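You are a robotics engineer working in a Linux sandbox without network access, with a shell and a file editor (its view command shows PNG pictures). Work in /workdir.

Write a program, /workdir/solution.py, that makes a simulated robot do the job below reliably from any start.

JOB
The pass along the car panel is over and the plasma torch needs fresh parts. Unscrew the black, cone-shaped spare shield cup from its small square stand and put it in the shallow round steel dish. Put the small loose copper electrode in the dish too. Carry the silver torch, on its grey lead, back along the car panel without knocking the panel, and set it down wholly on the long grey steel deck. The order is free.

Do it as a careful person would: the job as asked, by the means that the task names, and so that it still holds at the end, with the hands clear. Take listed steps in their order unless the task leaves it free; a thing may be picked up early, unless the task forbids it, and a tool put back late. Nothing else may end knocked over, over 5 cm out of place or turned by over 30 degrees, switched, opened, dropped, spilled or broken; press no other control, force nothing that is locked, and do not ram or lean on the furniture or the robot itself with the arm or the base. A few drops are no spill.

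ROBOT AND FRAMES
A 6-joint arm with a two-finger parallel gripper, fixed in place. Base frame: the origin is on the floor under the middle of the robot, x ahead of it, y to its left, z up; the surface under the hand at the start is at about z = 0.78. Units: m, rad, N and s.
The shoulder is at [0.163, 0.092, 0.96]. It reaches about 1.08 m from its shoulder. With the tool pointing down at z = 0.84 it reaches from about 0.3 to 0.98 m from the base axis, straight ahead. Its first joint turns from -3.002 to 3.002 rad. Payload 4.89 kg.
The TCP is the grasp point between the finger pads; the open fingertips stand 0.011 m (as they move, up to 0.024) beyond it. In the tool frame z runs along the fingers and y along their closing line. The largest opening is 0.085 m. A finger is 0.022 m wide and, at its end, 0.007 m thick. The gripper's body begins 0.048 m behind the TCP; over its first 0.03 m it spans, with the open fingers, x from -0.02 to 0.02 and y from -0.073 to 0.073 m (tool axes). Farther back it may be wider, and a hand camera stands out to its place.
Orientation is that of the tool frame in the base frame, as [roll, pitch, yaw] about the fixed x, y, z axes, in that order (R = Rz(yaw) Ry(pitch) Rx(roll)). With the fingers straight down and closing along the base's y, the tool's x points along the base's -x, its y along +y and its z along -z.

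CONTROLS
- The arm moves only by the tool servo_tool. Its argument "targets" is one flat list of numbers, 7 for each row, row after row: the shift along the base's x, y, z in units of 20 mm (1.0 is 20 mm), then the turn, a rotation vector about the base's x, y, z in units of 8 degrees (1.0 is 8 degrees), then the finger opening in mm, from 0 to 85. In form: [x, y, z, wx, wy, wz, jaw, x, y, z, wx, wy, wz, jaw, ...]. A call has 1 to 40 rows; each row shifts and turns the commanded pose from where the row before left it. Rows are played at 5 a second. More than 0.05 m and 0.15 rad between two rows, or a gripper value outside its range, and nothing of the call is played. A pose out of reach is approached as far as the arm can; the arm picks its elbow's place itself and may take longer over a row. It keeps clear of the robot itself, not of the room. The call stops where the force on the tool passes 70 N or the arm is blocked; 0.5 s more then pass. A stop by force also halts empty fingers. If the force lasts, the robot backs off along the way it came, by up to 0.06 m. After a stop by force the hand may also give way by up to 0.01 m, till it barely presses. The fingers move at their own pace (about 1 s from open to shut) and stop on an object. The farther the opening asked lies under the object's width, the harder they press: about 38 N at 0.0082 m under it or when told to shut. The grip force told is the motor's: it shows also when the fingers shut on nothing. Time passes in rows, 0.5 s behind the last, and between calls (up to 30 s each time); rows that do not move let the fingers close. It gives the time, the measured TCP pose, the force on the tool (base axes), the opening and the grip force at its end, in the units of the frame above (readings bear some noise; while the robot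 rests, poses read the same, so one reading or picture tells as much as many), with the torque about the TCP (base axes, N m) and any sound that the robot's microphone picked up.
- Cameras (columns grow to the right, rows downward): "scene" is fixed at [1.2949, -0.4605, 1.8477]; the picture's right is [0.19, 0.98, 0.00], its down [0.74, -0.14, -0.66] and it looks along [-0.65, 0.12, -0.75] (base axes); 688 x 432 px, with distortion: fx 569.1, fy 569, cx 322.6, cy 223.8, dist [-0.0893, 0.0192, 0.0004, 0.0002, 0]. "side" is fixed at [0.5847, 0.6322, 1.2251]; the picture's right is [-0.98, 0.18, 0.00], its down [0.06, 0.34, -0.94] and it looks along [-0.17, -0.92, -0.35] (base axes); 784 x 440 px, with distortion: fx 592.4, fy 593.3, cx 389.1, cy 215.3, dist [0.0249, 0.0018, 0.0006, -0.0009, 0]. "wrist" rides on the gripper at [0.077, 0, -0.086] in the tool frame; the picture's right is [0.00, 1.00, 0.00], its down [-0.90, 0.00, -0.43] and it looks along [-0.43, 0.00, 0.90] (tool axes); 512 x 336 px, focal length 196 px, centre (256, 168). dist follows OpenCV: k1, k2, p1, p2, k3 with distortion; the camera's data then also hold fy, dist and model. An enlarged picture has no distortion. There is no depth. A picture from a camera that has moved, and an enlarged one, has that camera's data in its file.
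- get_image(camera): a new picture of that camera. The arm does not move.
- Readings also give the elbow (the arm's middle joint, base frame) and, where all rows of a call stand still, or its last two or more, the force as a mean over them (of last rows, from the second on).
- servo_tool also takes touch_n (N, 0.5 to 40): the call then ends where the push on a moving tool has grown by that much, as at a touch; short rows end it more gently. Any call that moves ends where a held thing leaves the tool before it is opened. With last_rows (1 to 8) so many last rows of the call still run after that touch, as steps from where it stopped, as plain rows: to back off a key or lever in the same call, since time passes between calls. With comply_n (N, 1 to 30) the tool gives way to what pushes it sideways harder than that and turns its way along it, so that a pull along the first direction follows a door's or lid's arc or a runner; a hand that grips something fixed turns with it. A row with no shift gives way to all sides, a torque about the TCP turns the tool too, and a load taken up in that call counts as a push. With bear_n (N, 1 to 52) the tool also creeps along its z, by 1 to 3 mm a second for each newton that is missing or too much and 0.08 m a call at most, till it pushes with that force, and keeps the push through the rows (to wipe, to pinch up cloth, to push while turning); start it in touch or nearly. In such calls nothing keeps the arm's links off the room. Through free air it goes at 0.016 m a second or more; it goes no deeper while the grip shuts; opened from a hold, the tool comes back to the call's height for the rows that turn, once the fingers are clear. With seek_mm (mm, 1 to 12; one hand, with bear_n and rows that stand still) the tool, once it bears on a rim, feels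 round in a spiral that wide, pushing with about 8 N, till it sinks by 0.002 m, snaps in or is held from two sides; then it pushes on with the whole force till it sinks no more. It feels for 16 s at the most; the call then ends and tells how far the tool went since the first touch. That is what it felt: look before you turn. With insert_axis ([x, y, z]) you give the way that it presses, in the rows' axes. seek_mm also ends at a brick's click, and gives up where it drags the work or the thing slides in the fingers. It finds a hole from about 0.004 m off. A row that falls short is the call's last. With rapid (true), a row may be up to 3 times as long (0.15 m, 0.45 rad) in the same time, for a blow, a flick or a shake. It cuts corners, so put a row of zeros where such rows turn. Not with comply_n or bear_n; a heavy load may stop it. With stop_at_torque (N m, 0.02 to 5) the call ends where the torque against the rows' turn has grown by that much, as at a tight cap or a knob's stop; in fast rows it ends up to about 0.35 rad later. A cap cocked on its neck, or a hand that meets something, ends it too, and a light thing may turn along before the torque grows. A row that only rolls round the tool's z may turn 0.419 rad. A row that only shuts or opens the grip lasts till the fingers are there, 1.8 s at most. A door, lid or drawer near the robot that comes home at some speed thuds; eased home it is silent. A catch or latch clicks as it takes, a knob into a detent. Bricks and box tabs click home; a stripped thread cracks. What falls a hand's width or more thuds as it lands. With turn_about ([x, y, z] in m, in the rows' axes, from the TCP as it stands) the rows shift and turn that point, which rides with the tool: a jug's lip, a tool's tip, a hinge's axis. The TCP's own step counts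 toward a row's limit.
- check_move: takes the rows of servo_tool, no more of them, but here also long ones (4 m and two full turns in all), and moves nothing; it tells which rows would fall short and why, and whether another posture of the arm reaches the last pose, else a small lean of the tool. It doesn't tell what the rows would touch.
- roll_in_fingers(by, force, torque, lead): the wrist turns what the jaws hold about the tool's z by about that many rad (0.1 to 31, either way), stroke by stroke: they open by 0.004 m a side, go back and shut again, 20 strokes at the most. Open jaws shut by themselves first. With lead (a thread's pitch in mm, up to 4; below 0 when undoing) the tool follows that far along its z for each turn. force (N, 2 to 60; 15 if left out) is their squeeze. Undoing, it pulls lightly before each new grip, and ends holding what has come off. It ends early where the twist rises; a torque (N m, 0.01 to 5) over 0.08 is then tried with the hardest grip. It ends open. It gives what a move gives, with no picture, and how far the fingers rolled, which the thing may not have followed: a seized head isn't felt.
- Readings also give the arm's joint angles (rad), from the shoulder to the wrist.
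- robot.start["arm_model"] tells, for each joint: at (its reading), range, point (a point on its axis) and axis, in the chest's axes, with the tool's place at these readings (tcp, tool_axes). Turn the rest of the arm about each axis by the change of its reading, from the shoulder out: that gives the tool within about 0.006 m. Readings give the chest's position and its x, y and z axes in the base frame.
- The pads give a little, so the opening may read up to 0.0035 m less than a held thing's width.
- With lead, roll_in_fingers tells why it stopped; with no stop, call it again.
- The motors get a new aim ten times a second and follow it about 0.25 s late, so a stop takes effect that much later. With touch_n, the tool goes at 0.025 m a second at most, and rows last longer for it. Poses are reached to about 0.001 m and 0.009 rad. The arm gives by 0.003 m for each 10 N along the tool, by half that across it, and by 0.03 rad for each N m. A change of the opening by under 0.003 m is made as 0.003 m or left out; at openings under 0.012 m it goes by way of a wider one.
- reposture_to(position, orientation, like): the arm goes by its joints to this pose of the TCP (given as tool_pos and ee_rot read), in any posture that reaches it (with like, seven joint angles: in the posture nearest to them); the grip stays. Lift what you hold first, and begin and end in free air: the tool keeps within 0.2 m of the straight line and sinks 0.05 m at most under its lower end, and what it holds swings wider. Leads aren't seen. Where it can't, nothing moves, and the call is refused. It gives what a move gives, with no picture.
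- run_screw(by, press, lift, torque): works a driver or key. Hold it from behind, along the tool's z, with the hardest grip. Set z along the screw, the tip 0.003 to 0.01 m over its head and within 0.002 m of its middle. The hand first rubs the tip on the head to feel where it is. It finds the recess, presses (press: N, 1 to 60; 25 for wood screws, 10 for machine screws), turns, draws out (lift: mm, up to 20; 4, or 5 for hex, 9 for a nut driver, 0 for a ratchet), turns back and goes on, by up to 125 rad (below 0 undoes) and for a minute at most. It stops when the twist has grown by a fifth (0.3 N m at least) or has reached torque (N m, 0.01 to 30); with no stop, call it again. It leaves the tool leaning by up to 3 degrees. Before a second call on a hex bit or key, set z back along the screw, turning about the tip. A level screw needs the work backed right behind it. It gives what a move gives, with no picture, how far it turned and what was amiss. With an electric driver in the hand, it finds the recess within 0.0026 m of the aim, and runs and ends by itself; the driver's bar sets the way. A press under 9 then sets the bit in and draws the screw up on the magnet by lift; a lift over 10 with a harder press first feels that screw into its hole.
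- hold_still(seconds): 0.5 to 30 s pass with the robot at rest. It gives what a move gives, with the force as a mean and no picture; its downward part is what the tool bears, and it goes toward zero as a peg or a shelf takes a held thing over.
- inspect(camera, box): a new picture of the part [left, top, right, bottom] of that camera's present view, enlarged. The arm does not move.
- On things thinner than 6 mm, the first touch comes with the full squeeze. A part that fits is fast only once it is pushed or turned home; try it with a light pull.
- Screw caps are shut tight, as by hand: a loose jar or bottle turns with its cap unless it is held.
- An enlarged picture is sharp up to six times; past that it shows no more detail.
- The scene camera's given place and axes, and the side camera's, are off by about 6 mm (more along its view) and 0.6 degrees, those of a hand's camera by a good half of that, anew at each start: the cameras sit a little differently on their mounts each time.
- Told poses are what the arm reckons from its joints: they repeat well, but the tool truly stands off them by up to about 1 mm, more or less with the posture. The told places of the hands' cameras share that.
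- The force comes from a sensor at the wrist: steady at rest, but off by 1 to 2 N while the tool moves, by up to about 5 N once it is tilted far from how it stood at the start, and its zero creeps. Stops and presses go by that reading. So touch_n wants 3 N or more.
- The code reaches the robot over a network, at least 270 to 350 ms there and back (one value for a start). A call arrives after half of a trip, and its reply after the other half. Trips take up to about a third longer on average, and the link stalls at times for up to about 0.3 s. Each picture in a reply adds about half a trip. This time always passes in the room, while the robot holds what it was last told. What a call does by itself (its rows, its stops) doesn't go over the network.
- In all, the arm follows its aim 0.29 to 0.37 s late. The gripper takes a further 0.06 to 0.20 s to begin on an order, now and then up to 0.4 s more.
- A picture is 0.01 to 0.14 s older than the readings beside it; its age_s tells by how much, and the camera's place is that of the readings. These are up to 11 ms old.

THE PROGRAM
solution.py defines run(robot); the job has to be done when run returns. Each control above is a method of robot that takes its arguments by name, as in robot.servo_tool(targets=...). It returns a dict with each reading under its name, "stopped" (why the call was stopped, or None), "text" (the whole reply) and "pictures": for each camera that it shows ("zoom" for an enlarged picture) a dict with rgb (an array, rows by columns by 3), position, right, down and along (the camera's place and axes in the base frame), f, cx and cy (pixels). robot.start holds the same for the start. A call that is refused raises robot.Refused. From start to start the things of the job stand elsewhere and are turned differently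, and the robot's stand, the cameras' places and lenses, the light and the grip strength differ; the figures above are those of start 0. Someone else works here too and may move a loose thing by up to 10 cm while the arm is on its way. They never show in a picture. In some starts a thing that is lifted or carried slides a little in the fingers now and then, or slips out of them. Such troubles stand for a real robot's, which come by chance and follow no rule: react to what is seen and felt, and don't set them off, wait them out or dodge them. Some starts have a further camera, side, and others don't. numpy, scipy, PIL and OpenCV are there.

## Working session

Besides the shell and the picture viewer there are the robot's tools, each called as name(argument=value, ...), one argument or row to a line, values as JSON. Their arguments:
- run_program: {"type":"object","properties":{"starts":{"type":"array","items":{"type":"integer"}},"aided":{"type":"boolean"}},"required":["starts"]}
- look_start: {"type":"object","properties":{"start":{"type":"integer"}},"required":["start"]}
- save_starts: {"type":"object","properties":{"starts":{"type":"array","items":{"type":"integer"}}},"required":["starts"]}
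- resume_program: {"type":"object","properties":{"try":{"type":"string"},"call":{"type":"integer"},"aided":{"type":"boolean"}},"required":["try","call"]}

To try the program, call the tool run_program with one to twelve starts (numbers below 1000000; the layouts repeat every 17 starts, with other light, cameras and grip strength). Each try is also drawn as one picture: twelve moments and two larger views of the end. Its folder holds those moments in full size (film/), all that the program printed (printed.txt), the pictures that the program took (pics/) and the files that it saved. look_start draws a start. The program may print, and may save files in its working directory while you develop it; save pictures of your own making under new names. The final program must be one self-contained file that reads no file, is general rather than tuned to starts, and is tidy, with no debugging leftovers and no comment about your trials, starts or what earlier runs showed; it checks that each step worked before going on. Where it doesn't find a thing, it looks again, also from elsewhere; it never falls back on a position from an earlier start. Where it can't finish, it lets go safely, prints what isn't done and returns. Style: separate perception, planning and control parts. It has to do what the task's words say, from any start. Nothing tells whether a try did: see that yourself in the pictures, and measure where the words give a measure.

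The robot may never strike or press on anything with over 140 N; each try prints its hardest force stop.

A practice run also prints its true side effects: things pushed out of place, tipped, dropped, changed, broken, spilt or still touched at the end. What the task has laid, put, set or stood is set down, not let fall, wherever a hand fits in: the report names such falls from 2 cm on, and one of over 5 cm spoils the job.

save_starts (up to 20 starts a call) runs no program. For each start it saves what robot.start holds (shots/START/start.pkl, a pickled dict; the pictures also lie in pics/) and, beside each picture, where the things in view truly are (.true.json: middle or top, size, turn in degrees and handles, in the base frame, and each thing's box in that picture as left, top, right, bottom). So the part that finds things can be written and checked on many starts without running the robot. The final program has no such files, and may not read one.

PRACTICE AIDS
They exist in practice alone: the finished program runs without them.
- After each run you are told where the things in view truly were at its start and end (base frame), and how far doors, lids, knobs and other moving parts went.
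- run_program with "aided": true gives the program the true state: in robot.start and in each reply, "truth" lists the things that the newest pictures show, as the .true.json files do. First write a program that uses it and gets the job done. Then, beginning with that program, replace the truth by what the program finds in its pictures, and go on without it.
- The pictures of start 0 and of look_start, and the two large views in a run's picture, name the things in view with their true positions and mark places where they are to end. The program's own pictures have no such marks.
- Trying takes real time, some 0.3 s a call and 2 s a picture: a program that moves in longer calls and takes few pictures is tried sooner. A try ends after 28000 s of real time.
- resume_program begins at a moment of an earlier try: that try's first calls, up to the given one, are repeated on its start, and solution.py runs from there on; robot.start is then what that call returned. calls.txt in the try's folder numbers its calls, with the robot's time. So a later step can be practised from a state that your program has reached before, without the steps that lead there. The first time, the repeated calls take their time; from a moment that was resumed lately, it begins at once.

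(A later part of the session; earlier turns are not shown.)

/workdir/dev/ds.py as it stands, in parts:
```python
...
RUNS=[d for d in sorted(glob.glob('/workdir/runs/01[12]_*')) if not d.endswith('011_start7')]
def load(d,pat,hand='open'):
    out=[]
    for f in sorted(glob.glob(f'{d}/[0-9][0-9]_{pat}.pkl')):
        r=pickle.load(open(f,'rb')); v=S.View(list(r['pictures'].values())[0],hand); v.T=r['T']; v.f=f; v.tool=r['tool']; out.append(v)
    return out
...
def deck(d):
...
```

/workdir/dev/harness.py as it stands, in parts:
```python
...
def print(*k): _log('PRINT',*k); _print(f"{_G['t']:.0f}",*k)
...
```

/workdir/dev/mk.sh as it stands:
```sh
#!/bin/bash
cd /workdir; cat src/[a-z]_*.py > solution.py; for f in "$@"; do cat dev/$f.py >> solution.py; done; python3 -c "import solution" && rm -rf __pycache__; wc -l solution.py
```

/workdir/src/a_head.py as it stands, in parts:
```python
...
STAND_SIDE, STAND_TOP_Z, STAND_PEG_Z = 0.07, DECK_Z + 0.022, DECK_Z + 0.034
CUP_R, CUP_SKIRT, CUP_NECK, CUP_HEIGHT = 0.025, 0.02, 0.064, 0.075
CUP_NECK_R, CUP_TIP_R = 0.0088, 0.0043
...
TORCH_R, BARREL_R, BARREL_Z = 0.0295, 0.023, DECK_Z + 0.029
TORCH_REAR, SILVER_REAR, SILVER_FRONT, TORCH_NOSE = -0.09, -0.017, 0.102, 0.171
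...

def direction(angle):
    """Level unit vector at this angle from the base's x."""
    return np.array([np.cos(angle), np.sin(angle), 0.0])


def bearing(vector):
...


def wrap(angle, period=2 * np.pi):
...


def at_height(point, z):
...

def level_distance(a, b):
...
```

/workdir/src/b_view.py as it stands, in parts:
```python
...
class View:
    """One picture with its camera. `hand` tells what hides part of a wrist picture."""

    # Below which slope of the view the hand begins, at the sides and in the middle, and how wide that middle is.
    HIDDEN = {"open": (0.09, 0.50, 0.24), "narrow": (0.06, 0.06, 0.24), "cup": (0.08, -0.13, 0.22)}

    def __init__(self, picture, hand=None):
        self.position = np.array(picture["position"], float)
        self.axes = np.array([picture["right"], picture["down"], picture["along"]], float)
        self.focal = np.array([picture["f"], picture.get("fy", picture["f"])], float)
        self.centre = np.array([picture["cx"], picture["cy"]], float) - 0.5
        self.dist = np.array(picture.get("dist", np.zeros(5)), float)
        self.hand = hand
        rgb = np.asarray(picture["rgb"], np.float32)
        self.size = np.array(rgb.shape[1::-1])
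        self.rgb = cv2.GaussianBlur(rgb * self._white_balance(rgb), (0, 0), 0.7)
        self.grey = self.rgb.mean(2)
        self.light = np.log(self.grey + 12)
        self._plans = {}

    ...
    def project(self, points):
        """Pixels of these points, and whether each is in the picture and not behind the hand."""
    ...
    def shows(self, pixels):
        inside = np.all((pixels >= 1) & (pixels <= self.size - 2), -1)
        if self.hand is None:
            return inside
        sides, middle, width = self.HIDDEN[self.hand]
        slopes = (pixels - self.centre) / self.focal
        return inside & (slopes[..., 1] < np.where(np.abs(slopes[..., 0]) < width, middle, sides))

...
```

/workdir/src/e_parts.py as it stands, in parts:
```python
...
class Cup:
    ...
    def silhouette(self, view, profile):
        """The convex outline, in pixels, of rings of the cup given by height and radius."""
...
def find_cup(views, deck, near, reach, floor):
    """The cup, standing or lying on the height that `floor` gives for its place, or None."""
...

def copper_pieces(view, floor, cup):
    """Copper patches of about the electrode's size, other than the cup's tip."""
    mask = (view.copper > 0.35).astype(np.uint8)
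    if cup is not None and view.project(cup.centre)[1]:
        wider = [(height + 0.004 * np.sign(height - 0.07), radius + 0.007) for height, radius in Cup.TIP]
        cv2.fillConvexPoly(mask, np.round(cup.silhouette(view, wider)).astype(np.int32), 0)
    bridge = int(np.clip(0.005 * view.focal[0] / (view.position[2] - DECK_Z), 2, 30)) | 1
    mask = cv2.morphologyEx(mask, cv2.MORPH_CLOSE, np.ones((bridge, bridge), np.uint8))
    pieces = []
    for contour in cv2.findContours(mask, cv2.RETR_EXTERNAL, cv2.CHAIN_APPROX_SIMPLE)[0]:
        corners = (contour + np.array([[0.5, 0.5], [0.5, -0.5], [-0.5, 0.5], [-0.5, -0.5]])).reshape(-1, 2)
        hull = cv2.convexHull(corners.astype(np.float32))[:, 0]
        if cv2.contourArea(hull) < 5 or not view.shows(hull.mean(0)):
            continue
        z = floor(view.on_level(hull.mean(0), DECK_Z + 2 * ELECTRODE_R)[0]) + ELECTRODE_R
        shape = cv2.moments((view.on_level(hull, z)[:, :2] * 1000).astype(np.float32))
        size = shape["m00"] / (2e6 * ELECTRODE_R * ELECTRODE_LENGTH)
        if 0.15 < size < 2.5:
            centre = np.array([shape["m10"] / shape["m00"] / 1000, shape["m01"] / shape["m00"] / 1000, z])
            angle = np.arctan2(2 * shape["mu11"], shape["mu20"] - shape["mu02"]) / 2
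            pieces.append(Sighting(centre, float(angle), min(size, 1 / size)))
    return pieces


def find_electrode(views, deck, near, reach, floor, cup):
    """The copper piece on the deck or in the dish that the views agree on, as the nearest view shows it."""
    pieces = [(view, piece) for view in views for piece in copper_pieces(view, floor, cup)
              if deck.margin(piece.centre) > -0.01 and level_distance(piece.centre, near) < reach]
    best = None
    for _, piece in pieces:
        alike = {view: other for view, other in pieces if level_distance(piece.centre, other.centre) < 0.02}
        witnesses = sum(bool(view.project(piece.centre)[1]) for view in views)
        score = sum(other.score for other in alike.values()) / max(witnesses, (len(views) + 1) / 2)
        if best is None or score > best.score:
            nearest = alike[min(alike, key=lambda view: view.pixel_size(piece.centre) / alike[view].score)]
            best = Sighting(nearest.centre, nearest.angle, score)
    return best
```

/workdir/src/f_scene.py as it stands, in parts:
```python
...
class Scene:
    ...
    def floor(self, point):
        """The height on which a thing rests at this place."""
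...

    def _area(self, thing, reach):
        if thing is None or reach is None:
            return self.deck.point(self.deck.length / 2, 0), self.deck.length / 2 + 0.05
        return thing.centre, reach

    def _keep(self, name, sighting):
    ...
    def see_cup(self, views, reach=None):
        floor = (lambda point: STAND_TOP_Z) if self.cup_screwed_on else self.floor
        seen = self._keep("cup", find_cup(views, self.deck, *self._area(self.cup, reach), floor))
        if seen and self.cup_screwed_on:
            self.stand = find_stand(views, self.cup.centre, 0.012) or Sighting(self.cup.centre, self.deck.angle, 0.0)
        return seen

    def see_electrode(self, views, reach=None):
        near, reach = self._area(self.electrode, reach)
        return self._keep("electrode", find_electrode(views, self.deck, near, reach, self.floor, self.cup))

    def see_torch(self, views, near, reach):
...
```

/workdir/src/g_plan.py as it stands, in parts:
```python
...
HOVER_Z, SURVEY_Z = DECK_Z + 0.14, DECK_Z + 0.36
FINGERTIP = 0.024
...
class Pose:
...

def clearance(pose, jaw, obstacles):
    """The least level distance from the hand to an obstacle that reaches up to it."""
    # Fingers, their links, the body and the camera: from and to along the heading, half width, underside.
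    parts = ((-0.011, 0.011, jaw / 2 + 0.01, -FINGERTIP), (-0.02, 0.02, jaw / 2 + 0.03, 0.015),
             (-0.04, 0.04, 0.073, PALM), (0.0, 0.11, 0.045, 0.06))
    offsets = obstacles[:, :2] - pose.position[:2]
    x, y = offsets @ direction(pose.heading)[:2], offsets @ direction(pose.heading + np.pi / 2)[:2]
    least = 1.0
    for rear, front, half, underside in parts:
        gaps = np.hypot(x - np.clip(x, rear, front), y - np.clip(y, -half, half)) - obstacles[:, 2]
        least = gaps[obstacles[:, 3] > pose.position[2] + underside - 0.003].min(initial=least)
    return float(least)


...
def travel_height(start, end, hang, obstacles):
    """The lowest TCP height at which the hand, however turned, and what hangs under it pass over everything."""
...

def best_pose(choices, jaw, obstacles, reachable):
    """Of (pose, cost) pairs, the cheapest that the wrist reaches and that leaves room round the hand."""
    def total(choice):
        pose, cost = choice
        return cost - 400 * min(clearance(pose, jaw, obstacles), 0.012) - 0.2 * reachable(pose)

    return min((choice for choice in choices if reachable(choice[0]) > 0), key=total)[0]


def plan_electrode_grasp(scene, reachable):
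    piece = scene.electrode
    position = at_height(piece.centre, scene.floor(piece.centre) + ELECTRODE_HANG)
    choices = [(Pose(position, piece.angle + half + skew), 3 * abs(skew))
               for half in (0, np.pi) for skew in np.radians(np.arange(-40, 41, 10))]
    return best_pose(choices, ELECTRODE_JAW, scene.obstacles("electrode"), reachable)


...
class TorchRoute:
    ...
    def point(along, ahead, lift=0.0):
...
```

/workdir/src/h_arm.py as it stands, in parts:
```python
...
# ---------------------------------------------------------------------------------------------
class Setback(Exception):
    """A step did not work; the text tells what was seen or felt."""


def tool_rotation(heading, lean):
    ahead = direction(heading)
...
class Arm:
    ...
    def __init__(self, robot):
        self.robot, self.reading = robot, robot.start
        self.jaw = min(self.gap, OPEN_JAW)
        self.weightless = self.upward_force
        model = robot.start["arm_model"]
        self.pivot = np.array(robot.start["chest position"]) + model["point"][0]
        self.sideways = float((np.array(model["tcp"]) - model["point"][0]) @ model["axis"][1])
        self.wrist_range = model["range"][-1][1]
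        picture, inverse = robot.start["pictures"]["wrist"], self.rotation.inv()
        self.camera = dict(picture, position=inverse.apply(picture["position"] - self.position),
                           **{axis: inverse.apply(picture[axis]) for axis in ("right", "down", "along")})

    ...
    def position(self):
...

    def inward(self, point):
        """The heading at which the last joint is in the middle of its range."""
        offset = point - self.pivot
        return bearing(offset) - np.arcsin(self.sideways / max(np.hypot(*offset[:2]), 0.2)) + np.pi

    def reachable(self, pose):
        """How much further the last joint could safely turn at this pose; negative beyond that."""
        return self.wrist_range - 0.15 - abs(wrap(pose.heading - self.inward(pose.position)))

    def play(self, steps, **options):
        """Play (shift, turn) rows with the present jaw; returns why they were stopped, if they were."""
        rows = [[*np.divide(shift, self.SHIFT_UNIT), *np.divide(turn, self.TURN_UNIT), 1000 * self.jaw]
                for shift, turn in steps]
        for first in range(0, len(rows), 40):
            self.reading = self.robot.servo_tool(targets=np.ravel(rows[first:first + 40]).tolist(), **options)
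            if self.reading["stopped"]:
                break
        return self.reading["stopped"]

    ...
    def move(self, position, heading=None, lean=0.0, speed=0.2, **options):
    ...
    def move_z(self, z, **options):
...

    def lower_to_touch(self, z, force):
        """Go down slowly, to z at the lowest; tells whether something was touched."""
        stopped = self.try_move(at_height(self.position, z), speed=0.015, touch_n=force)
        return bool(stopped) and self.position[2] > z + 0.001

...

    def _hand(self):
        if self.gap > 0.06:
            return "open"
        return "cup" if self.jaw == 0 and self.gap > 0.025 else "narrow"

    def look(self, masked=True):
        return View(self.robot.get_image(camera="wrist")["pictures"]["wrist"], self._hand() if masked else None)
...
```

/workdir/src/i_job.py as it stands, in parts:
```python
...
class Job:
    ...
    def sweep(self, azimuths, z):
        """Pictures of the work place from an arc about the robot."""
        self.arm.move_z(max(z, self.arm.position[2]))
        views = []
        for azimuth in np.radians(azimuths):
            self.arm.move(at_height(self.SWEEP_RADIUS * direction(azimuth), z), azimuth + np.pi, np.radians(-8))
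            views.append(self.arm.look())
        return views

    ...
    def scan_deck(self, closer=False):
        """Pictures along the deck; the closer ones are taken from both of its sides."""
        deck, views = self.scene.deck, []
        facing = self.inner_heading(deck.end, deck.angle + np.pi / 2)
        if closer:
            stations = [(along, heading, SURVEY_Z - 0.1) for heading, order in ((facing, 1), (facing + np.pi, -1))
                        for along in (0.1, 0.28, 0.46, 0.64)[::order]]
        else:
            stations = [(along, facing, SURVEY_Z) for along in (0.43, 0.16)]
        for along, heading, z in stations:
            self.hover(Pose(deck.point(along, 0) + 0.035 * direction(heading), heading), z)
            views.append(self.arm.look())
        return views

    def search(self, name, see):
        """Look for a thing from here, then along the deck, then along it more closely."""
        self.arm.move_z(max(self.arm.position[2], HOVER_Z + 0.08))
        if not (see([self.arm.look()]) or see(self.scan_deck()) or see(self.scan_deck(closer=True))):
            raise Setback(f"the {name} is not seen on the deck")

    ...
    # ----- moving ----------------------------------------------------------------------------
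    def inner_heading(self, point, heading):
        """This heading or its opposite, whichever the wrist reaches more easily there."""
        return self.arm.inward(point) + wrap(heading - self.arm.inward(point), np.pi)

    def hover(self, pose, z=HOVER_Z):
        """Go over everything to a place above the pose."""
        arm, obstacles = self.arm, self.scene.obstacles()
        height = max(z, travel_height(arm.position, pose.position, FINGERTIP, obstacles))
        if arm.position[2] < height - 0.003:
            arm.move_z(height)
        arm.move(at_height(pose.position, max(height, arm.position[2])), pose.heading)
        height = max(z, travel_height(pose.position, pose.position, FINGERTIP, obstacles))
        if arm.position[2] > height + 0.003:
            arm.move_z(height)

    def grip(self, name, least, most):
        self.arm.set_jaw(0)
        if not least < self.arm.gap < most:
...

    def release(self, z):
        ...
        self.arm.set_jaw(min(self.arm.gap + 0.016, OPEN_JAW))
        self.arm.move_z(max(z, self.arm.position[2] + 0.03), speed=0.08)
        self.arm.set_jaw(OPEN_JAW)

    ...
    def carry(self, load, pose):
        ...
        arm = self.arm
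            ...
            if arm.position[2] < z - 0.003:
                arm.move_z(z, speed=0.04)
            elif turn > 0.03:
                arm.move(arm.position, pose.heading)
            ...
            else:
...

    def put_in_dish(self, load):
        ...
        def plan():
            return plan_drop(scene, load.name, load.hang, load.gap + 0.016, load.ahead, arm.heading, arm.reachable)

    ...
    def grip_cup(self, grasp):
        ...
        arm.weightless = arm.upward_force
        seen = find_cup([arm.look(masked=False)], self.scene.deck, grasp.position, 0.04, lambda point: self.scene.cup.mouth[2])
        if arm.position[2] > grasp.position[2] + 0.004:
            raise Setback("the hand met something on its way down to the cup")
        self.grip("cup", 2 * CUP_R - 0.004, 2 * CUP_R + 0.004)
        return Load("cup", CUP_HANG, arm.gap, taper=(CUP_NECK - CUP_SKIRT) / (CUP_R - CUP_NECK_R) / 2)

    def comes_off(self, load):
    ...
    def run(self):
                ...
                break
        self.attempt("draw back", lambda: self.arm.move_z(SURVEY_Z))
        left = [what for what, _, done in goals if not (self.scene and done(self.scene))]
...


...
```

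```bash
cd /workdir && ls runs | tail -30 && cat runs/013_start0/log.txt | cut -c1-220 | head -150
```

```text
006_start0
007_start0
008_start0
009_start8
010_start1
010_start2
011_start10
011_start11
011_start3
011_start4
011_start5
011_start6
011_start7
011_start9
012_start12
012_start13
012_start14
012_start15
012_start16
012_start17
012_start18
012_start19
012_start20
012_start21
012_start25
012_start7
013_start0
013_start20
013_start5
013_start9
   0.0 survey
   1.3    . 2  (0.323,-0.064,1.1499) h-180 [-0.3, -0.7, 0.6] tz 0.0 gap 0.085 0.1 
   5.0    . 13  (0.198,-0.532,1.1502) h100 [-0.6, -1.3, 1.0] tz 0.0 gap 0.085 0.0 
   5.0    pic 1 get_image
   7.6    . 5  (0.281,-0.355,1.1502) h120 [0.0, -0.6, -0.2] tz 0.02 gap 0.085 0.1 
   7.6    pic 2 get_image
  10.3    . 5  (0.298,-0.161,1.1500) h140 [-0.4, -0.7, 0.8] tz 0.02 gap 0.085 0.1 
  10.3    pic 3 get_image
  13.4    . 7  (0.225,0.070,1.1501) h165 [0.0, 0.1, 0.6] tz -0.01 gap 0.085 0.0 
  13.4    pic 4 get_image
  16.5    . 8  (0.020,0.275,1.1504) h-165 [-0.4, -0.4, 1.7] tz 0.0 gap 0.085 0.0 
  16.5    pic 5 get_image
  16.5   fit_deck_edges (-0.006,0.188,0.0000) -45.0 0.85 0.6s
  16.5   find_torch (0.346,-0.522,0.0000) a43 s0.53 err3.1 [true (0.350,-0.500,0.8710) y133.0 t90] 12.0s
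  33.8    . 11  (0.423,0.152,1.1502) h-135 [-0.5, 0.3, 0.7] tz -0.02 gap 0.085 0.2 
  35.0    . 1  (0.424,0.152,1.1400) h-135 [-0.4, -1.2, 1.4] tz 0.0 gap 0.085 0.1 
  35.0    pic 6 get_image
  38.0    . 7  (0.154,0.152,1.1400) h-135 [-1.0, -0.8, 1.6] tz 0.01 gap 0.085 0.1 
  38.0    pic 7 get_image
  38.0   fit_deck_edges (-0.005,0.191,0.0000) -45.5 0.85 0.9s
  38.0   find_dish (0.044,0.167,0.0000) a0 s0.64 err2.7 [true (0.042,0.168,0.8010) y-135.0 t0] 0.1s
  38.0   find_cup (0.239,0.172,0.8320) up s0.59 err1.2 [true (0.240,0.172,0.8400) y135.0 t0] 0.9s
  38.0   find_stand (0.241,0.172,0.0000) a46 s0.67 err0.9 [true (0.240,0.172,0.7970) y135.0 t0] 0.0s
  38.0   find_electrode (0.474,0.175,0.7860) a-13 s0.59 err2.9 [true (0.472,0.173,0.7850) y-92.0 t2] 0.0s
  38.0   find_clutter (159, 4) 0.1s
  38.0 move_electrode
  38.0   plan_electrode_grasp (0.474,0.175,0.8055) h167 0.0s
  43.4    . 9  (0.474,0.175,1.1404) h168 [0.0, -0.9, 0.6] tz -0.01 gap 0.085 0.0 
  45.6    . 6  (0.475,0.175,0.9202) h168 [-0.1, -0.6, 0.9] tz 0.02 gap 0.085 0.1 
  45.6    pic 8 inspect
  45.6   find_electrode (0.473,0.174,0.7860) a-2 s0.95 err1.1 [true (0.472,0.173,0.7850) y-92.0 t2] 0.0s
  45.6   plan_electrode_grasp (0.473,0.174,0.8055) h178 0.0s
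  48.3    . 2  (0.474,0.174,0.9202) h178 [-0.1, -0.3, 0.0] tz 0.01 gap 0.0406 0.1 
  53.0    . 3 {'touch_n': 6} (0.473,0.174,0.8303) h178 [0.0, -0.9, 1.6] tz 0.01 gap 0.0406 0.1 
  53.0    pic 9 inspect
  53.0   find_electrode None 0.0s
  53.0 search electrode
  55.5    . 5  (0.473,0.174,0.9999) h178 [-0.1, -0.4, 0.5] tz -0.01 gap 0.0406 0.1 
  55.5    pic 10 get_image
  55.5   find_electrode (0.472,0.171,0.7860) a-12 s0.72 err1.6 [true (0.472,0.173,0.7850) y-92.0 t2] 0.0s
  55.5   plan_electrode_grasp (0.472,0.171,0.8055) h168 0.0s
  57.6    . 2  (0.472,0.172,0.9999) h168 [0.0, -0.2, 1.0] tz -0.01 gap 0.0406 0.0 
  59.2    . 2  (0.472,0.171,0.9202) h168 [0.4, -0.3, 1.3] tz 0.01 gap 0.0406 0.0 
  59.2    pic 11 inspect
  59.2   find_electrode (0.473,0.173,0.7860) a-2 s0.95 err0.9 [true (0.472,0.173,0.7850) y-92.0 t2] 0.0s
  59.2   plan_electrode_grasp (0.473,0.173,0.8055) h178 0.0s
  61.3    . 2  (0.473,0.173,0.9200) h178 [-0.1, -0.2, 0.6] tz 0.01 gap 0.0406 0.0 
  65.9    . 3 {'touch_n': 6} (0.473,0.173,0.8304) h178 [0.7, -0.5, 1.7] tz 0.01 gap 0.0406 0.2 
  65.9    pic 12 inspect
  65.9   find_electrode None 0.0s
  65.9 search electrode
  68.6    . 5  (0.472,0.173,1.0000) h178 [-0.2, -1.1, 0.5] tz -0.01 gap 0.0406 0.0 
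  68.6    pic 13 get_image
  68.6   find_electrode (0.471,0.171,0.7860) a-5 s0.74 err2.5 [true (0.472,0.173,0.7850) y-92.0 t2] 0.0s
  68.6   plan_electrode_grasp (0.471,0.171,0.8055) h175 0.0s
  70.4    . 1  (0.471,0.171,0.9995) h175 [-0.5, -1.0, 0.9] tz 0.0 gap 0.0406 0.1 
  71.9    . 2  (0.472,0.171,0.9203) h175 [-0.1, -0.8, 0.6] tz 0.01 gap 0.0406 0.1 
  71.9    pic 14 inspect
  71.9   find_electrode (0.473,0.174,0.7860) a-2 s0.94 err1.0 [true (0.472,0.173,0.7850) y-92.0 t2] 0.0s
  71.9   plan_electrode_grasp (0.473,0.174,0.8055) h178 0.0s
  73.8    . 1  (0.473,0.173,0.9204) h178 [0.2, -1.0, 1.5] tz 0.0 gap 0.0406 0.0 
  78.4    . 3 {'touch_n': 6} (0.473,0.174,0.8303) h178 [-0.2, -0.6, 1.5] tz 0.02 gap 0.0406 0.0 
  78.4    pic 15 inspect
  78.4   find_electrode None 0.0s
  78.4 search electrode
  81.0    . 5  (0.473,0.174,0.9996) h178 [-0.4, -0.8, 0.8] tz -0.01 gap 0.0406 0.2 
  81.0    pic 16 get_image
  81.0   find_electrode (0.472,0.173,0.7860) a2 s0.82 err0.6 [true (0.472,0.173,0.7850) y-92.0 t2] 0.0s
  81.0   plan_electrode_grasp (0.472,0.173,0.8055) h182 0.0s
  82.9    . 1  (0.472,0.172,1.0002) h-178 [-0.1, -1.1, -0.2] tz -0.01 gap 0.0406 0.0 
  84.5    . 3  (0.472,0.172,0.9200) h-178 [-0.2, -1.2, 1.3] tz 0.01 gap 0.0406 0.1 
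  84.5    pic 17 inspect
  84.5   find_electrode (0.473,0.173,0.7860) a-1 s0.94 err1.2 [true (0.472,0.173,0.7850) y-92.0 t2] 0.0s
  84.5   plan_electrode_grasp (0.473,0.173,0.8055) h179 0.0s
  86.4    . 1  (0.473,0.173,0.9199) h179 [0.4, -1.2, 1.4] tz 0.02 gap 0.0406 0.0 
  91.0    . 3 {'touch_n': 6} (0.473,0.173,0.8305) h179 [-0.6, -1.5, 1.6] tz 0.01 gap 0.0406 0.1 
  91.0    pic 18 inspect
  91.0   find_electrode None 0.0s
  91.0 search electrode
  93.7    . 5  (0.473,0.173,1.0000) h179 [-0.2, 0.2, 0.6] tz -0.01 gap 0.0406 0.0 
  93.7    pic 19 get_image
  93.7   find_electrode (0.472,0.171,0.7860) a-11 s0.72 err1.6 [true (0.472,0.173,0.7850) y-92.0 t2] 0.0s
  93.7   plan_electrode_grasp (0.472,0.171,0.8055) h169 0.0s
  95.6    . 2  (0.473,0.171,1.0001) h169 [-1.1, -0.2, 0.8] tz -0.01 gap 0.0406 0.1 
  97.3    . 3  (0.473,0.171,0.9198) h169 [-0.5, -1.0, 1.2] tz 0.01 gap 0.0406 0.1 
  97.3    pic 20 inspect
  97.3   find_electrode (0.473,0.174,0.7860) a-2 s0.95 err1.0 [true (0.472,0.173,0.7850) y-92.0 t2] 0.0s
  97.3   plan_electrode_grasp (0.473,0.174,0.8055) h178 0.0s
  99.3    . 2  (0.473,0.174,0.9201) h178 [-0.2, -0.5, 1.4] tz 0.0 gap 0.0406 0.1 
 104.0    . 3 {'touch_n': 6} (0.473,0.174,0.8301) h178 [-0.4, -0.7, 1.5] tz 0.03 gap 0.0406 0.0 
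 104.0    pic 21 inspect
 104.0   find_electrode None 0.0s
 104.0 search electrode
 106.6    . 5  (0.473,0.174,1.0001) h178 [-0.5, -0.2, 0.4] tz -0.01 gap 0.0406 0.2 
 106.6    pic 22 get_image
 106.6   find_electrode (0.471,0.172,0.7860) a7 s0.76 err1.6 [true (0.472,0.173,0.7850) y-92.0 t2] 0.0s
 106.6   plan_electrode_grasp (0.471,0.172,0.8055) h187 0.0s
 108.7    . 2  (0.471,0.172,1.0002) h-173 [0.1, -0.8, 1.2] tz 0.0 gap 0.0406 0.0 
 110.3    . 3  (0.471,0.172,0.9204) h-173 [0.2, -0.4, 1.2] tz 0.02 gap 0.0406 0.1 
 110.3    pic 23 inspect
 110.3   find_electrode (0.473,0.173,0.7860) a-1 s0.95 err1.0 [true (0.472,0.173,0.7850) y-92.0 t2] 0.0s
 110.3   plan_electrode_grasp (0.473,0.173,0.8055) h179 0.0s
 112.1    . 1  (0.473,0.173,0.9201) h180 [-0.2, -0.6, 1.3] tz -0.01 gap 0.0406 0.1 
 117.0    . 3 {'touch_n': 6} (0.473,0.173,0.8303) h180 [-0.3, -1.3, 1.3] tz 0.01 gap 0.0406 0.2 
 117.0    pic 24 inspect
 117.0   find_electrode None 0.0s
 117.0 search electrode
 119.6    . 5  (0.473,0.173,0.9994) h180 [-0.7, -1.2, 0.2] tz -0.02 gap 0.0406 0.1 
 119.6    pic 25 get_image
 119.6   find_electrode (0.470,0.170,0.7860) a-5 s0.46 err4.1 [true (0.472,0.173,0.7850) y-92.0 t2] 0.0s
 119.6   plan_electrode_grasp (0.470,0.170,0.8055) h175 0.0s
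 121.4    . 1  (0.470,0.170,0.9999) h175 [0.2, -0.6, 1.4] tz 0.0 gap 0.0406 0.1 
 123.0    . 2  (0.470,0.170,0.9197) h175 [-1.3, -1.1, 1.2] tz 0.0 gap 0.0406 0.1 
 123.0    pic 26 inspect
 123.0   find_electrode (0.473,0.173,0.7860) a-1 s0.94 err0.9 [true (0.472,0.173,0.7850) y-92.0 t2] 0.0s
 123.0   plan_electrode_grasp (0.473,0.173,0.8055) h179 0.0s
 124.8    . 1  (0.473,0.173,0.9202) h178 [-0.7, -1.1, 1.1] tz 0.01 gap 0.0406 0.1 
 129.5    . 3 {'touch_n': 6} (0.473,0.173,0.8299) h178 [-0.7, -0.8, 1.7] tz -0.01 gap 0.0406 0.0 
 129.5    pic 27 inspect
 129.5   find_electrode None 0.0s
 129.5 search electrode
 132.1    . 5  (0.472,0.173,1.0001) h178 [-0.4, -1.2, 0.6] tz 0.0 gap 0.0406 0.1 
 132.1    pic 28 get_image
 132.1   find_electrode (0.472,0.172,0.7860) a-8 s0.81 err1.5 [true (0.472,0.173,0.7850) y-92.0 t2] 0.0s
 132.1   plan_electrode_grasp (0.472,0.172,0.8055) h172 0.0s
 133.9    . 1  (0.472,0.171,0.9999) h173 [-1.1, -1.4, 0.2] tz -0.01 gap 0.0406 0.0 
 135.3    . 2  (0.472,0.171,0.9207) h173 [-0.7, -1.3, 1.3] tz -0.02 gap 0.0406 0.1 
 135.3    pic 29 inspect
 135.3   find_electrode (0.473,0.173,0.7860) a-2 s0.94 err0.9 [true (0.472,0.173,0.7850) y-92.0 t2] 0.0s
 135.3   plan_electrode_grasp (0.473,0.173,0.8055) h178 0.0s
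 137.3    . 1  (0.473,0.173,0.9206) h178 [-0.1, -1.4, 1.3] tz 0.01 gap 0.0406 0.0 
 141.9    . 3 {'touch_n': 6} (0.473,0.173,0.8304) h178 [-0.6, -1.3, 1.0] tz 0.01 gap 0.0406 0.1 
 141.9    pic 30 inspect
 141.9   find_electrode None 0.0s
 141.9 search electrode
 144.5    . 5  (0.473,0.173,1.0000) h178 [-0.1, -0.9, 1.0] tz 0.0 gap 0.0406 0.1 
 144.5    pic 31 get_image
 144.5   find_electrode (0.470,0.170,0.7860) a-4 s0.60 err3.4 [true (0.472,0.173,0.7850) y-92.0 t2] 0.0s
 144.5   plan_electrode_grasp (0.470,0.170,0.8055) h176 0.0s
 146.3    . 1  (0.471,0.170,0.9999) h176 [-0.3, -1.0, 1.6] tz -0.01 gap 0.0406 0.0 
 147.7    . 2  (0.470,0.171,0.9203) h176 [-0.7, -1.1, 1.4] tz 0.02 gap 0.0406 0.1 
 147.7    pic 32 inspect
 147.7   find_electrode (0.473,0.173,0.7860) a-2 s0.94 err1.0 [true (0.472,0.173,0.7850) y-92.0 t2] 0.0s
 147.7   plan_electrode_grasp (0.473,0.173,0.8055) h178 0.0s
 149.6    . 1  (0.474,0.173,0.9203) h178 [-1.5, -2.2, 1.4] tz 0.0 gap 0.0406 0.1 
 154.2    . 3 {'touch_n': 6} (0.474,0.173,0.8304) h178 [-0.5, -0.7, 0.7] tz 0.0 gap 0.0406 0.1 
 154.2    pic 33 inspect
 154.2   find_electrode None 0.0s
 154.2 search electrode
 156.8    . 5  (0.474,0.173,0.9998) h178 [-0.2, -0.9, 0.9] tz -0.01 gap 0.0406 0.2 
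```

View /workdir/start0/pics/000_scene.png

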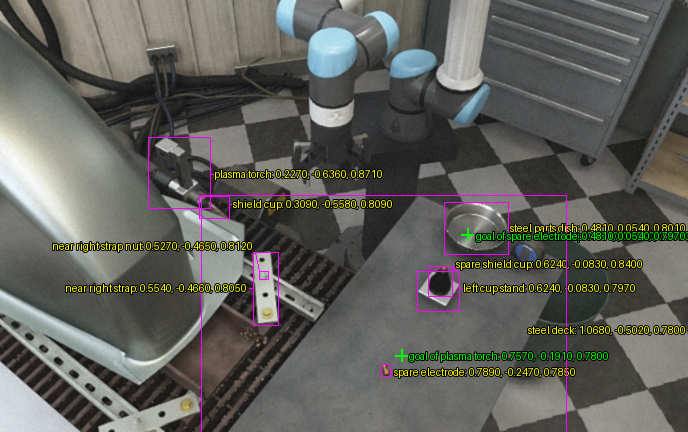

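```bash
cd /workdir && python3 -c "
import pickle
s=pickle.load(open('shots/0/start.pkl','rb'))
import pprint
pprint.pprint(s['arm_model']); print(s.keys())
" ; ls shots
```

```text
{'at': [-0.84212, 0.10873, 0.0, 1.61059, 1.7195, 1.5708, -0.84177],
 'axis': [[0.0, 0.0, 1.0],
          [0.746, 0.6659, 0.0],
          [0.0, 0.0, 0.0],
          [0.746, 0.6659, 0.0],
          [-0.746, -0.6659, 0.0],
          [-0.6659, 0.746, -0.0001],
          [0.0001, -0.0001, -1.0]],
 'point': [[0.06, 0.0, 0.0],
           [0.163, 0.0919, 0.0],
           [0.163, 0.0919, 0.0],
           [0.096, -0.0298, 0.4225],
           [0.3541, -0.319, 0.3645],
           [0.4489, -0.2344, 0.3645],
           [0.5155, -0.309, 0.2645]],
 'range': [[-2.96706, 2.96706],
           [-1.65806, 1.95477],
           [0.0, 0.0],
           [0.03491, 2.86234],
           [-1.15192, 4.76475],
           [-2.96706, 2.96706],
           [-3.05433, 3.05433]],
 'slides': [False, False, False, False, False, False, False],
 'tcp': [0.5155, -0.309, 0.1224],
 'tool_axes': [[-1.0, 0.0002, -0.0001],
               [0.0002, 1.0, -0.0001],
               [0.0001, -0.0001, -1.0]]}
dict_keys(['stopped', 'text', 'time', 'tool_pos', 'ee_rot', 'ft_force', 'ft_torque', 'finger_gap', 'grip_force', 'joint angles', 'elbow', 'chest position', 'chest axes', 'pictures', 'arm_model'])
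0
1
10
11
12
13
14
15
16
2
3
4
5
6
7
8
9
```

```bash
cd /workdir && python3 - <<'EOF'
import re
def sub(f,a,b,n=1):
    s=open(f).read(); assert s.count(a)>=1,(f,a); 
    if n==1: assert s.count(a)==1,(f,a,s.count(a))
    open(f,'w').write(s.replace(a,b))
# head
sub('src/a_head.py','''def direction(angle):''','''class Setback(Exception):
    """A step did not work; the text tells what was seen or felt."""


def direction(angle):''')
sub('src/h_arm.py','''class Setback(Exception):
    """A step did not work; the text tells what was seen or felt."""


''','')
# view mask
sub('src/b_view.py','''    """One picture with its camera. `hand` tells what hides part of a wrist picture."""

    # Below which slope of the view the hand begins, at the sides and in the middle, and how wide that middle is.
    HIDDEN = {"open": (0.09, 0.50, 0.24), "narrow": (0.06, 0.06, 0.24), "cup": (0.08, -0.13, 0.22)}
''','''    """One picture with its camera.

    `hand` gives the downward slopes of the view from which on the hand hides it, at the sides and in
    the middle, and the sideways slope at which that middle ends.
    """
''')
sub('src/b_view.py','self.HIDDEN[self.hand]','self.hand')
sub('src/h_arm.py','''    def _hand(self):
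        if self.gap > 0.06:
            return "open"
        return "cup" if self.jaw == 0 and self.gap > 0.025 else "narrow"
''','''    def _hand(self):
        """What the fingers, and a thing in them, hide of the wrist view."""
        if self.jaw > 0:
            return 0.09, 0.50, 2.8 * self.gap
        return (0.08, -0.13, 0.22) if self.gap > 0.025 else (0.06, 0.06, 0.24)
''')
# reach
sub('src/h_arm.py','''        self.pivot = np.array(robot.start["chest position"]) + model["point"][0]
        self.sideways = float((np.array(model["tcp"]) - model["point"][0]) @ model["axis"][1])
        self.wrist_range = model["range"][-1][1]
''','''        self.reach = Reach(robot.start)
''')
sub('src/h_arm.py','''        model = robot.start["arm_model"]
''','')
s=open('src/h_arm.py').read()
a=s.index('    def inward(self, point):'); b=s.index('    def play(self')
s=s[:a]+s[b:]
s=s.replace('self.inward(','self.reach.inward(')
open('src/h_arm.py','w').write(s)
sub('src/h_arm.py','''    def lower_to_touch(''','''    def rise_to(self, z, **options):
        """Go up to z, drawing in toward the robot where the arm is too short to go straight up."""
        straight = min(z, self.reach.ceiling(self.position))
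        if self.position[2] < straight - 0.003:
            self.move_z(straight, **options)
        if self.position[2] < z - 0.003 and straight < z:
            self.move(self.reach.drawn_in(at_height(self.position, z)))

    def lower_to_touch(''')
sub('src/g_plan.py','''def clearance(pose''','''class Reach:
    """Where the arm can put the hand, from its model."""

    def __init__(self, start):
        model = start["arm_model"]
        points, axes, tcp = np.array(model["point"]), np.array(model["axis"]), np.array(model["tcp"])
        links = np.diff(points[[1, 3, 4]], axis=0)
        self.pivot = np.array(start["chest position"]) + points[0]
        self.length = np.linalg.norm(np.cross(links, axes[1]), axis=1).sum() - 0.005
        self.sideways = (tcp - points[0]) @ axes[1]
        self.wrist_ahead, self.wrist_above = abs((tcp - points[5]) @ axes[5]), abs((tcp - points[5]) @ axes[6])
        self.roll_range = model["range"][-1][1]

    def ceiling(self, point):
        """The highest TCP level over this place."""
        out = np.sqrt(max(level_distance(point, self.pivot) ** 2 - self.sideways ** 2, 0)) - self.wrist_ahead
        return self.pivot[2] - self.wrist_above + np.sqrt(max(self.length ** 2 - out ** 2, 0))

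    def drawn_in(self, point):
        """The point, moved level toward the robot as far as it takes to reach it."""
        out = np.sqrt(self.length ** 2 - (point[2] + self.wrist_above - self.pivot[2]) ** 2) + self.wrist_ahead
        share = min(1.0, np.hypot(out, self.sideways) / level_distance(point, self.pivot))
        return at_height(self.pivot + share * (point - self.pivot), point[2])

    def inward(self, point):
        """The heading at which the last joint is in the middle of its range."""
        offset = point - self.pivot
        return bearing(offset) - np.arcsin(self.sideways / max(np.hypot(*offset[:2]), 0.2)) + np.pi

    def inner_heading(self, point, heading):
        """This heading or its opposite, whichever the wrist takes more easily there."""
        return self.inward(point) + wrap(heading - self.inward(point), np.pi)

    def spare_roll(self, pose):
        """How much further the last joint could safely turn at this pose."""
        return self.roll_range - 0.15 - abs(wrap(pose.heading - self.inward(pose.position)))

    def allows(self, pose):
        return self.spare_roll(pose) > 0 and pose.position[2] < self.ceiling(pose.position)


def clearance(pose''')
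s=open('src/g_plan.py').read()
a=s.index('def best_pose('); b=s.index('def plan_electrode_grasp')
s=s[:a]+'''def best_pose(choices, jaw, obstacles, reach):
    """Of (pose, cost) pairs, the cheapest that the arm reaches and that leaves room round the hand."""
    rated = [(cost - 400 * min(room, 0.012) - 0.2 * reach.spare_roll(pose), pose)
             for pose, cost in choices for room in [clearance(pose, jaw, obstacles)]
             if room > -0.008 and reach.allows(pose)]
    if not rated:
        raise Setback("the place is out of reach, or there is no room for the hand")
    return min(rated, key=lambda choice: choice[0])[1]


'''+s[b:]
s=s.replace('reachable','reach')
open('src/g_plan.py','w').write(s)
s=open('src/i_job.py').read()
a=s.index('    def inner_heading('); b=s.index('    def grip(self')
s=s[:a]+'''    def hover(self, pose, z=HOVER_Z):
        """Go over everything to a place above the pose."""
        arm, obstacles = self.arm, self.scene.obstacles()
        arm.rise_to(max(min(z, arm.reach.ceiling(pose.position)),
                        travel_height(arm.position, pose.position, FINGERTIP, obstacles)))
        arm.move(arm.reach.drawn_in(at_height(pose.position, arm.position[2])), pose.heading)
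        z = max(z, travel_height(pose.position, pose.position, FINGERTIP, obstacles))
        target = at_height(pose.position, min(z, arm.reach.ceiling(pose.position)))
        if np.linalg.norm(target - arm.position) > 0.003:
            arm.move(target)

'''+s[b:]
s=s.replace('self.inner_heading(','self.arm.reach.inner_heading(').replace('arm.reachable','arm.reach').replace('arm.inward(','arm.reach.inward(')
s=s.replace('self.arm.move_z(max(z, self.arm.position[2]))\n        views','self.arm.rise_to(z)\n        views')
s=s.replace('''            self.hover(Pose(deck.point(along, 0) + 0.035 * direction(heading), heading), z)
''','''            place = self.arm.reach.drawn_in(deck.point(along, 0, z) + 0.035 * direction(heading))
            self.hover(Pose(place, heading), z)
''')
s=s.replace('self.arm.move_z(max(self.arm.position[2], HOVER_Z + 0.08))','self.arm.rise_to(HOVER_Z + 0.08)')
s=s.replace('self.arm.move_z(max(z, self.arm.position[2] + 0.03), speed=0.08)','self.arm.rise_to(max(z, self.arm.position[2] + 0.03), speed=0.08)')
s=s.replace('lambda: self.arm.move_z(SURVEY_Z)','lambda: self.arm.rise_to(SURVEY_Z)')
s=s.replace('''                arm.move_z(z, speed=0.04)
            elif turn''','''                arm.rise_to(z, speed=0.04)
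            elif turn''')
s=s.replace('''        seen = find_cup([arm.look(masked=False)], self.scene.deck, grasp.position, 0.04, lambda point: self.scene.cup.mouth[2])
        if arm.position[2] > grasp.position[2] + 0.004:
            raise Setback("the hand met something on its way down to the cup")
''','''        if arm.position[2] > grasp.position[2] + 0.004:
            raise Setback("the hand met something on its way down to the cup")
        if self.scene.cup_has_moved(arm.look(masked=False)):
            raise Setback("the cup is no longer between the fingers")
''')
open('src/i_job.py','w').write(s)
# scene
sub('src/f_scene.py','''        floor = (lambda point: STAND_TOP_Z) if self.cup_screwed_on else self.floor
        seen = self._keep("cup", find_cup(views, self.deck, *self._area(self.cup, reach), floor))
''','''        seen = self._keep("cup", find_cup(views, self.deck, *self._area(self.cup, reach), self._cup_floor))
''')
sub('src/f_scene.py','''    def _area(self''','''    def _cup_floor(self, point):
        return STAND_TOP_Z if self.cup_screwed_on else self.floor(point)

    def _area(self''')
sub('src/f_scene.py','''    def see_electrode(self, views, reach=None):
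        near, reach = self._area(self.electrode, reach)
        return self._keep("electrode", find_electrode(views, self.deck, near, reach, self.floor, self.cup))
''','''    def cup_has_moved(self, view):
        cup = find_cup([view], self.deck, self.cup.centre, 0.05, self._cup_floor)
        return bool(cup) and cup.upright == self.cup.upright and level_distance(cup.centre, self.cup.centre) > 0.014

    def see_electrode(self, views, reach=None):
        tips = [(self.cup, 0.007)] if self.cup else []
        if self.torch:
            axis = direction(self.torch.angle)
            tips.append((Cup(at_height(self.torch.centre + (TORCH_NOSE - CUP_HEIGHT) * axis, BARREL_Z), axis), 0.02))
        near, reach = self._area(self.electrode, reach)
        return self._keep("electrode", find_electrode(views, self.deck, near, reach, self.floor, tips))
''')
sub('src/e_parts.py','''def copper_pieces(view, floor, cup):
    """Copper patches of about the electrode's size, other than the cup's tip."""
    mask = (view.copper > 0.35).astype(np.uint8)
    if cup is not None and view.project(cup.centre)[1]:
        wider = [(height + 0.004 * np.sign(height - 0.07), radius + 0.007) for height, radius in Cup.TIP]
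        cv2.fillConvexPoly(mask, np.round(cup.silhouette(view, wider)).astype(np.int32), 0)
''','''def copper_pieces(view, floor, tips):
    """Copper patches of about the electrode's size, apart from the tips of these (cup, margin) pairs."""
    mask = (view.copper > 0.35).astype(np.uint8)
    for cup, margin in tips:
        if (cup.centre - view.position) @ view.axes[2] > CUP_HEIGHT:
            wider = ((CUP_NECK - 0.6 * margin, CUP_NECK_R + margin), (CUP_HEIGHT + 0.6 * margin, CUP_TIP_R + margin))
            cv2.fillConvexPoly(mask, np.round(cup.silhouette(view, wider)).astype(np.int32), 0)
''')
sub('src/e_parts.py','reach, floor, cup):','reach, floor, tips):')
sub('src/e_parts.py','copper_pieces(view, floor, cup)','copper_pieces(view, floor, tips)')
sub('dev/ds.py',"def load(d,pat,hand='open'):","OPEN,NARROW,CUPH=(0.09,0.5,0.24),(0.06,0.06,0.24),(0.08,-0.13,0.22)\ndef load(d,pat,hand=OPEN):")
EOF
dev/mk.sh harness && python3 - <<'EOF'
import sys; sys.path.insert(0,'/workdir/dev')
from ds import *
s=pickle.load(open('/workdir/shots/0/start.pkl','rb'))
r=S.Reach(s); print(vars(r))
for p in ([0.918,-0.239,0],[0.98,0,0],[0.8,-0.25,0]): print(r.ceiling(np.array(p)), r.drawn_in(np.array([*p[:2],1.14])))
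EOF
```

```text
1477 solution.py
{'pivot': array([0.06  , 0.    , 0.9599]), 'length': np.float64(0.8119297598713825), 'sideways': np.float64(0.13403989999999996), 'wrist_ahead': np.float64(0.09997632999999996), 'wrist_above': np.float64(0.24211412), 'roll_range': 3.05433}
0.9413457181871681 [ 0.83522056 -0.21594139  1.14      ]
0.7706526785503186 [0.86473449 0.         1.14      ]
1.177095505427256 [ 0.8  -0.25  1.14]
```

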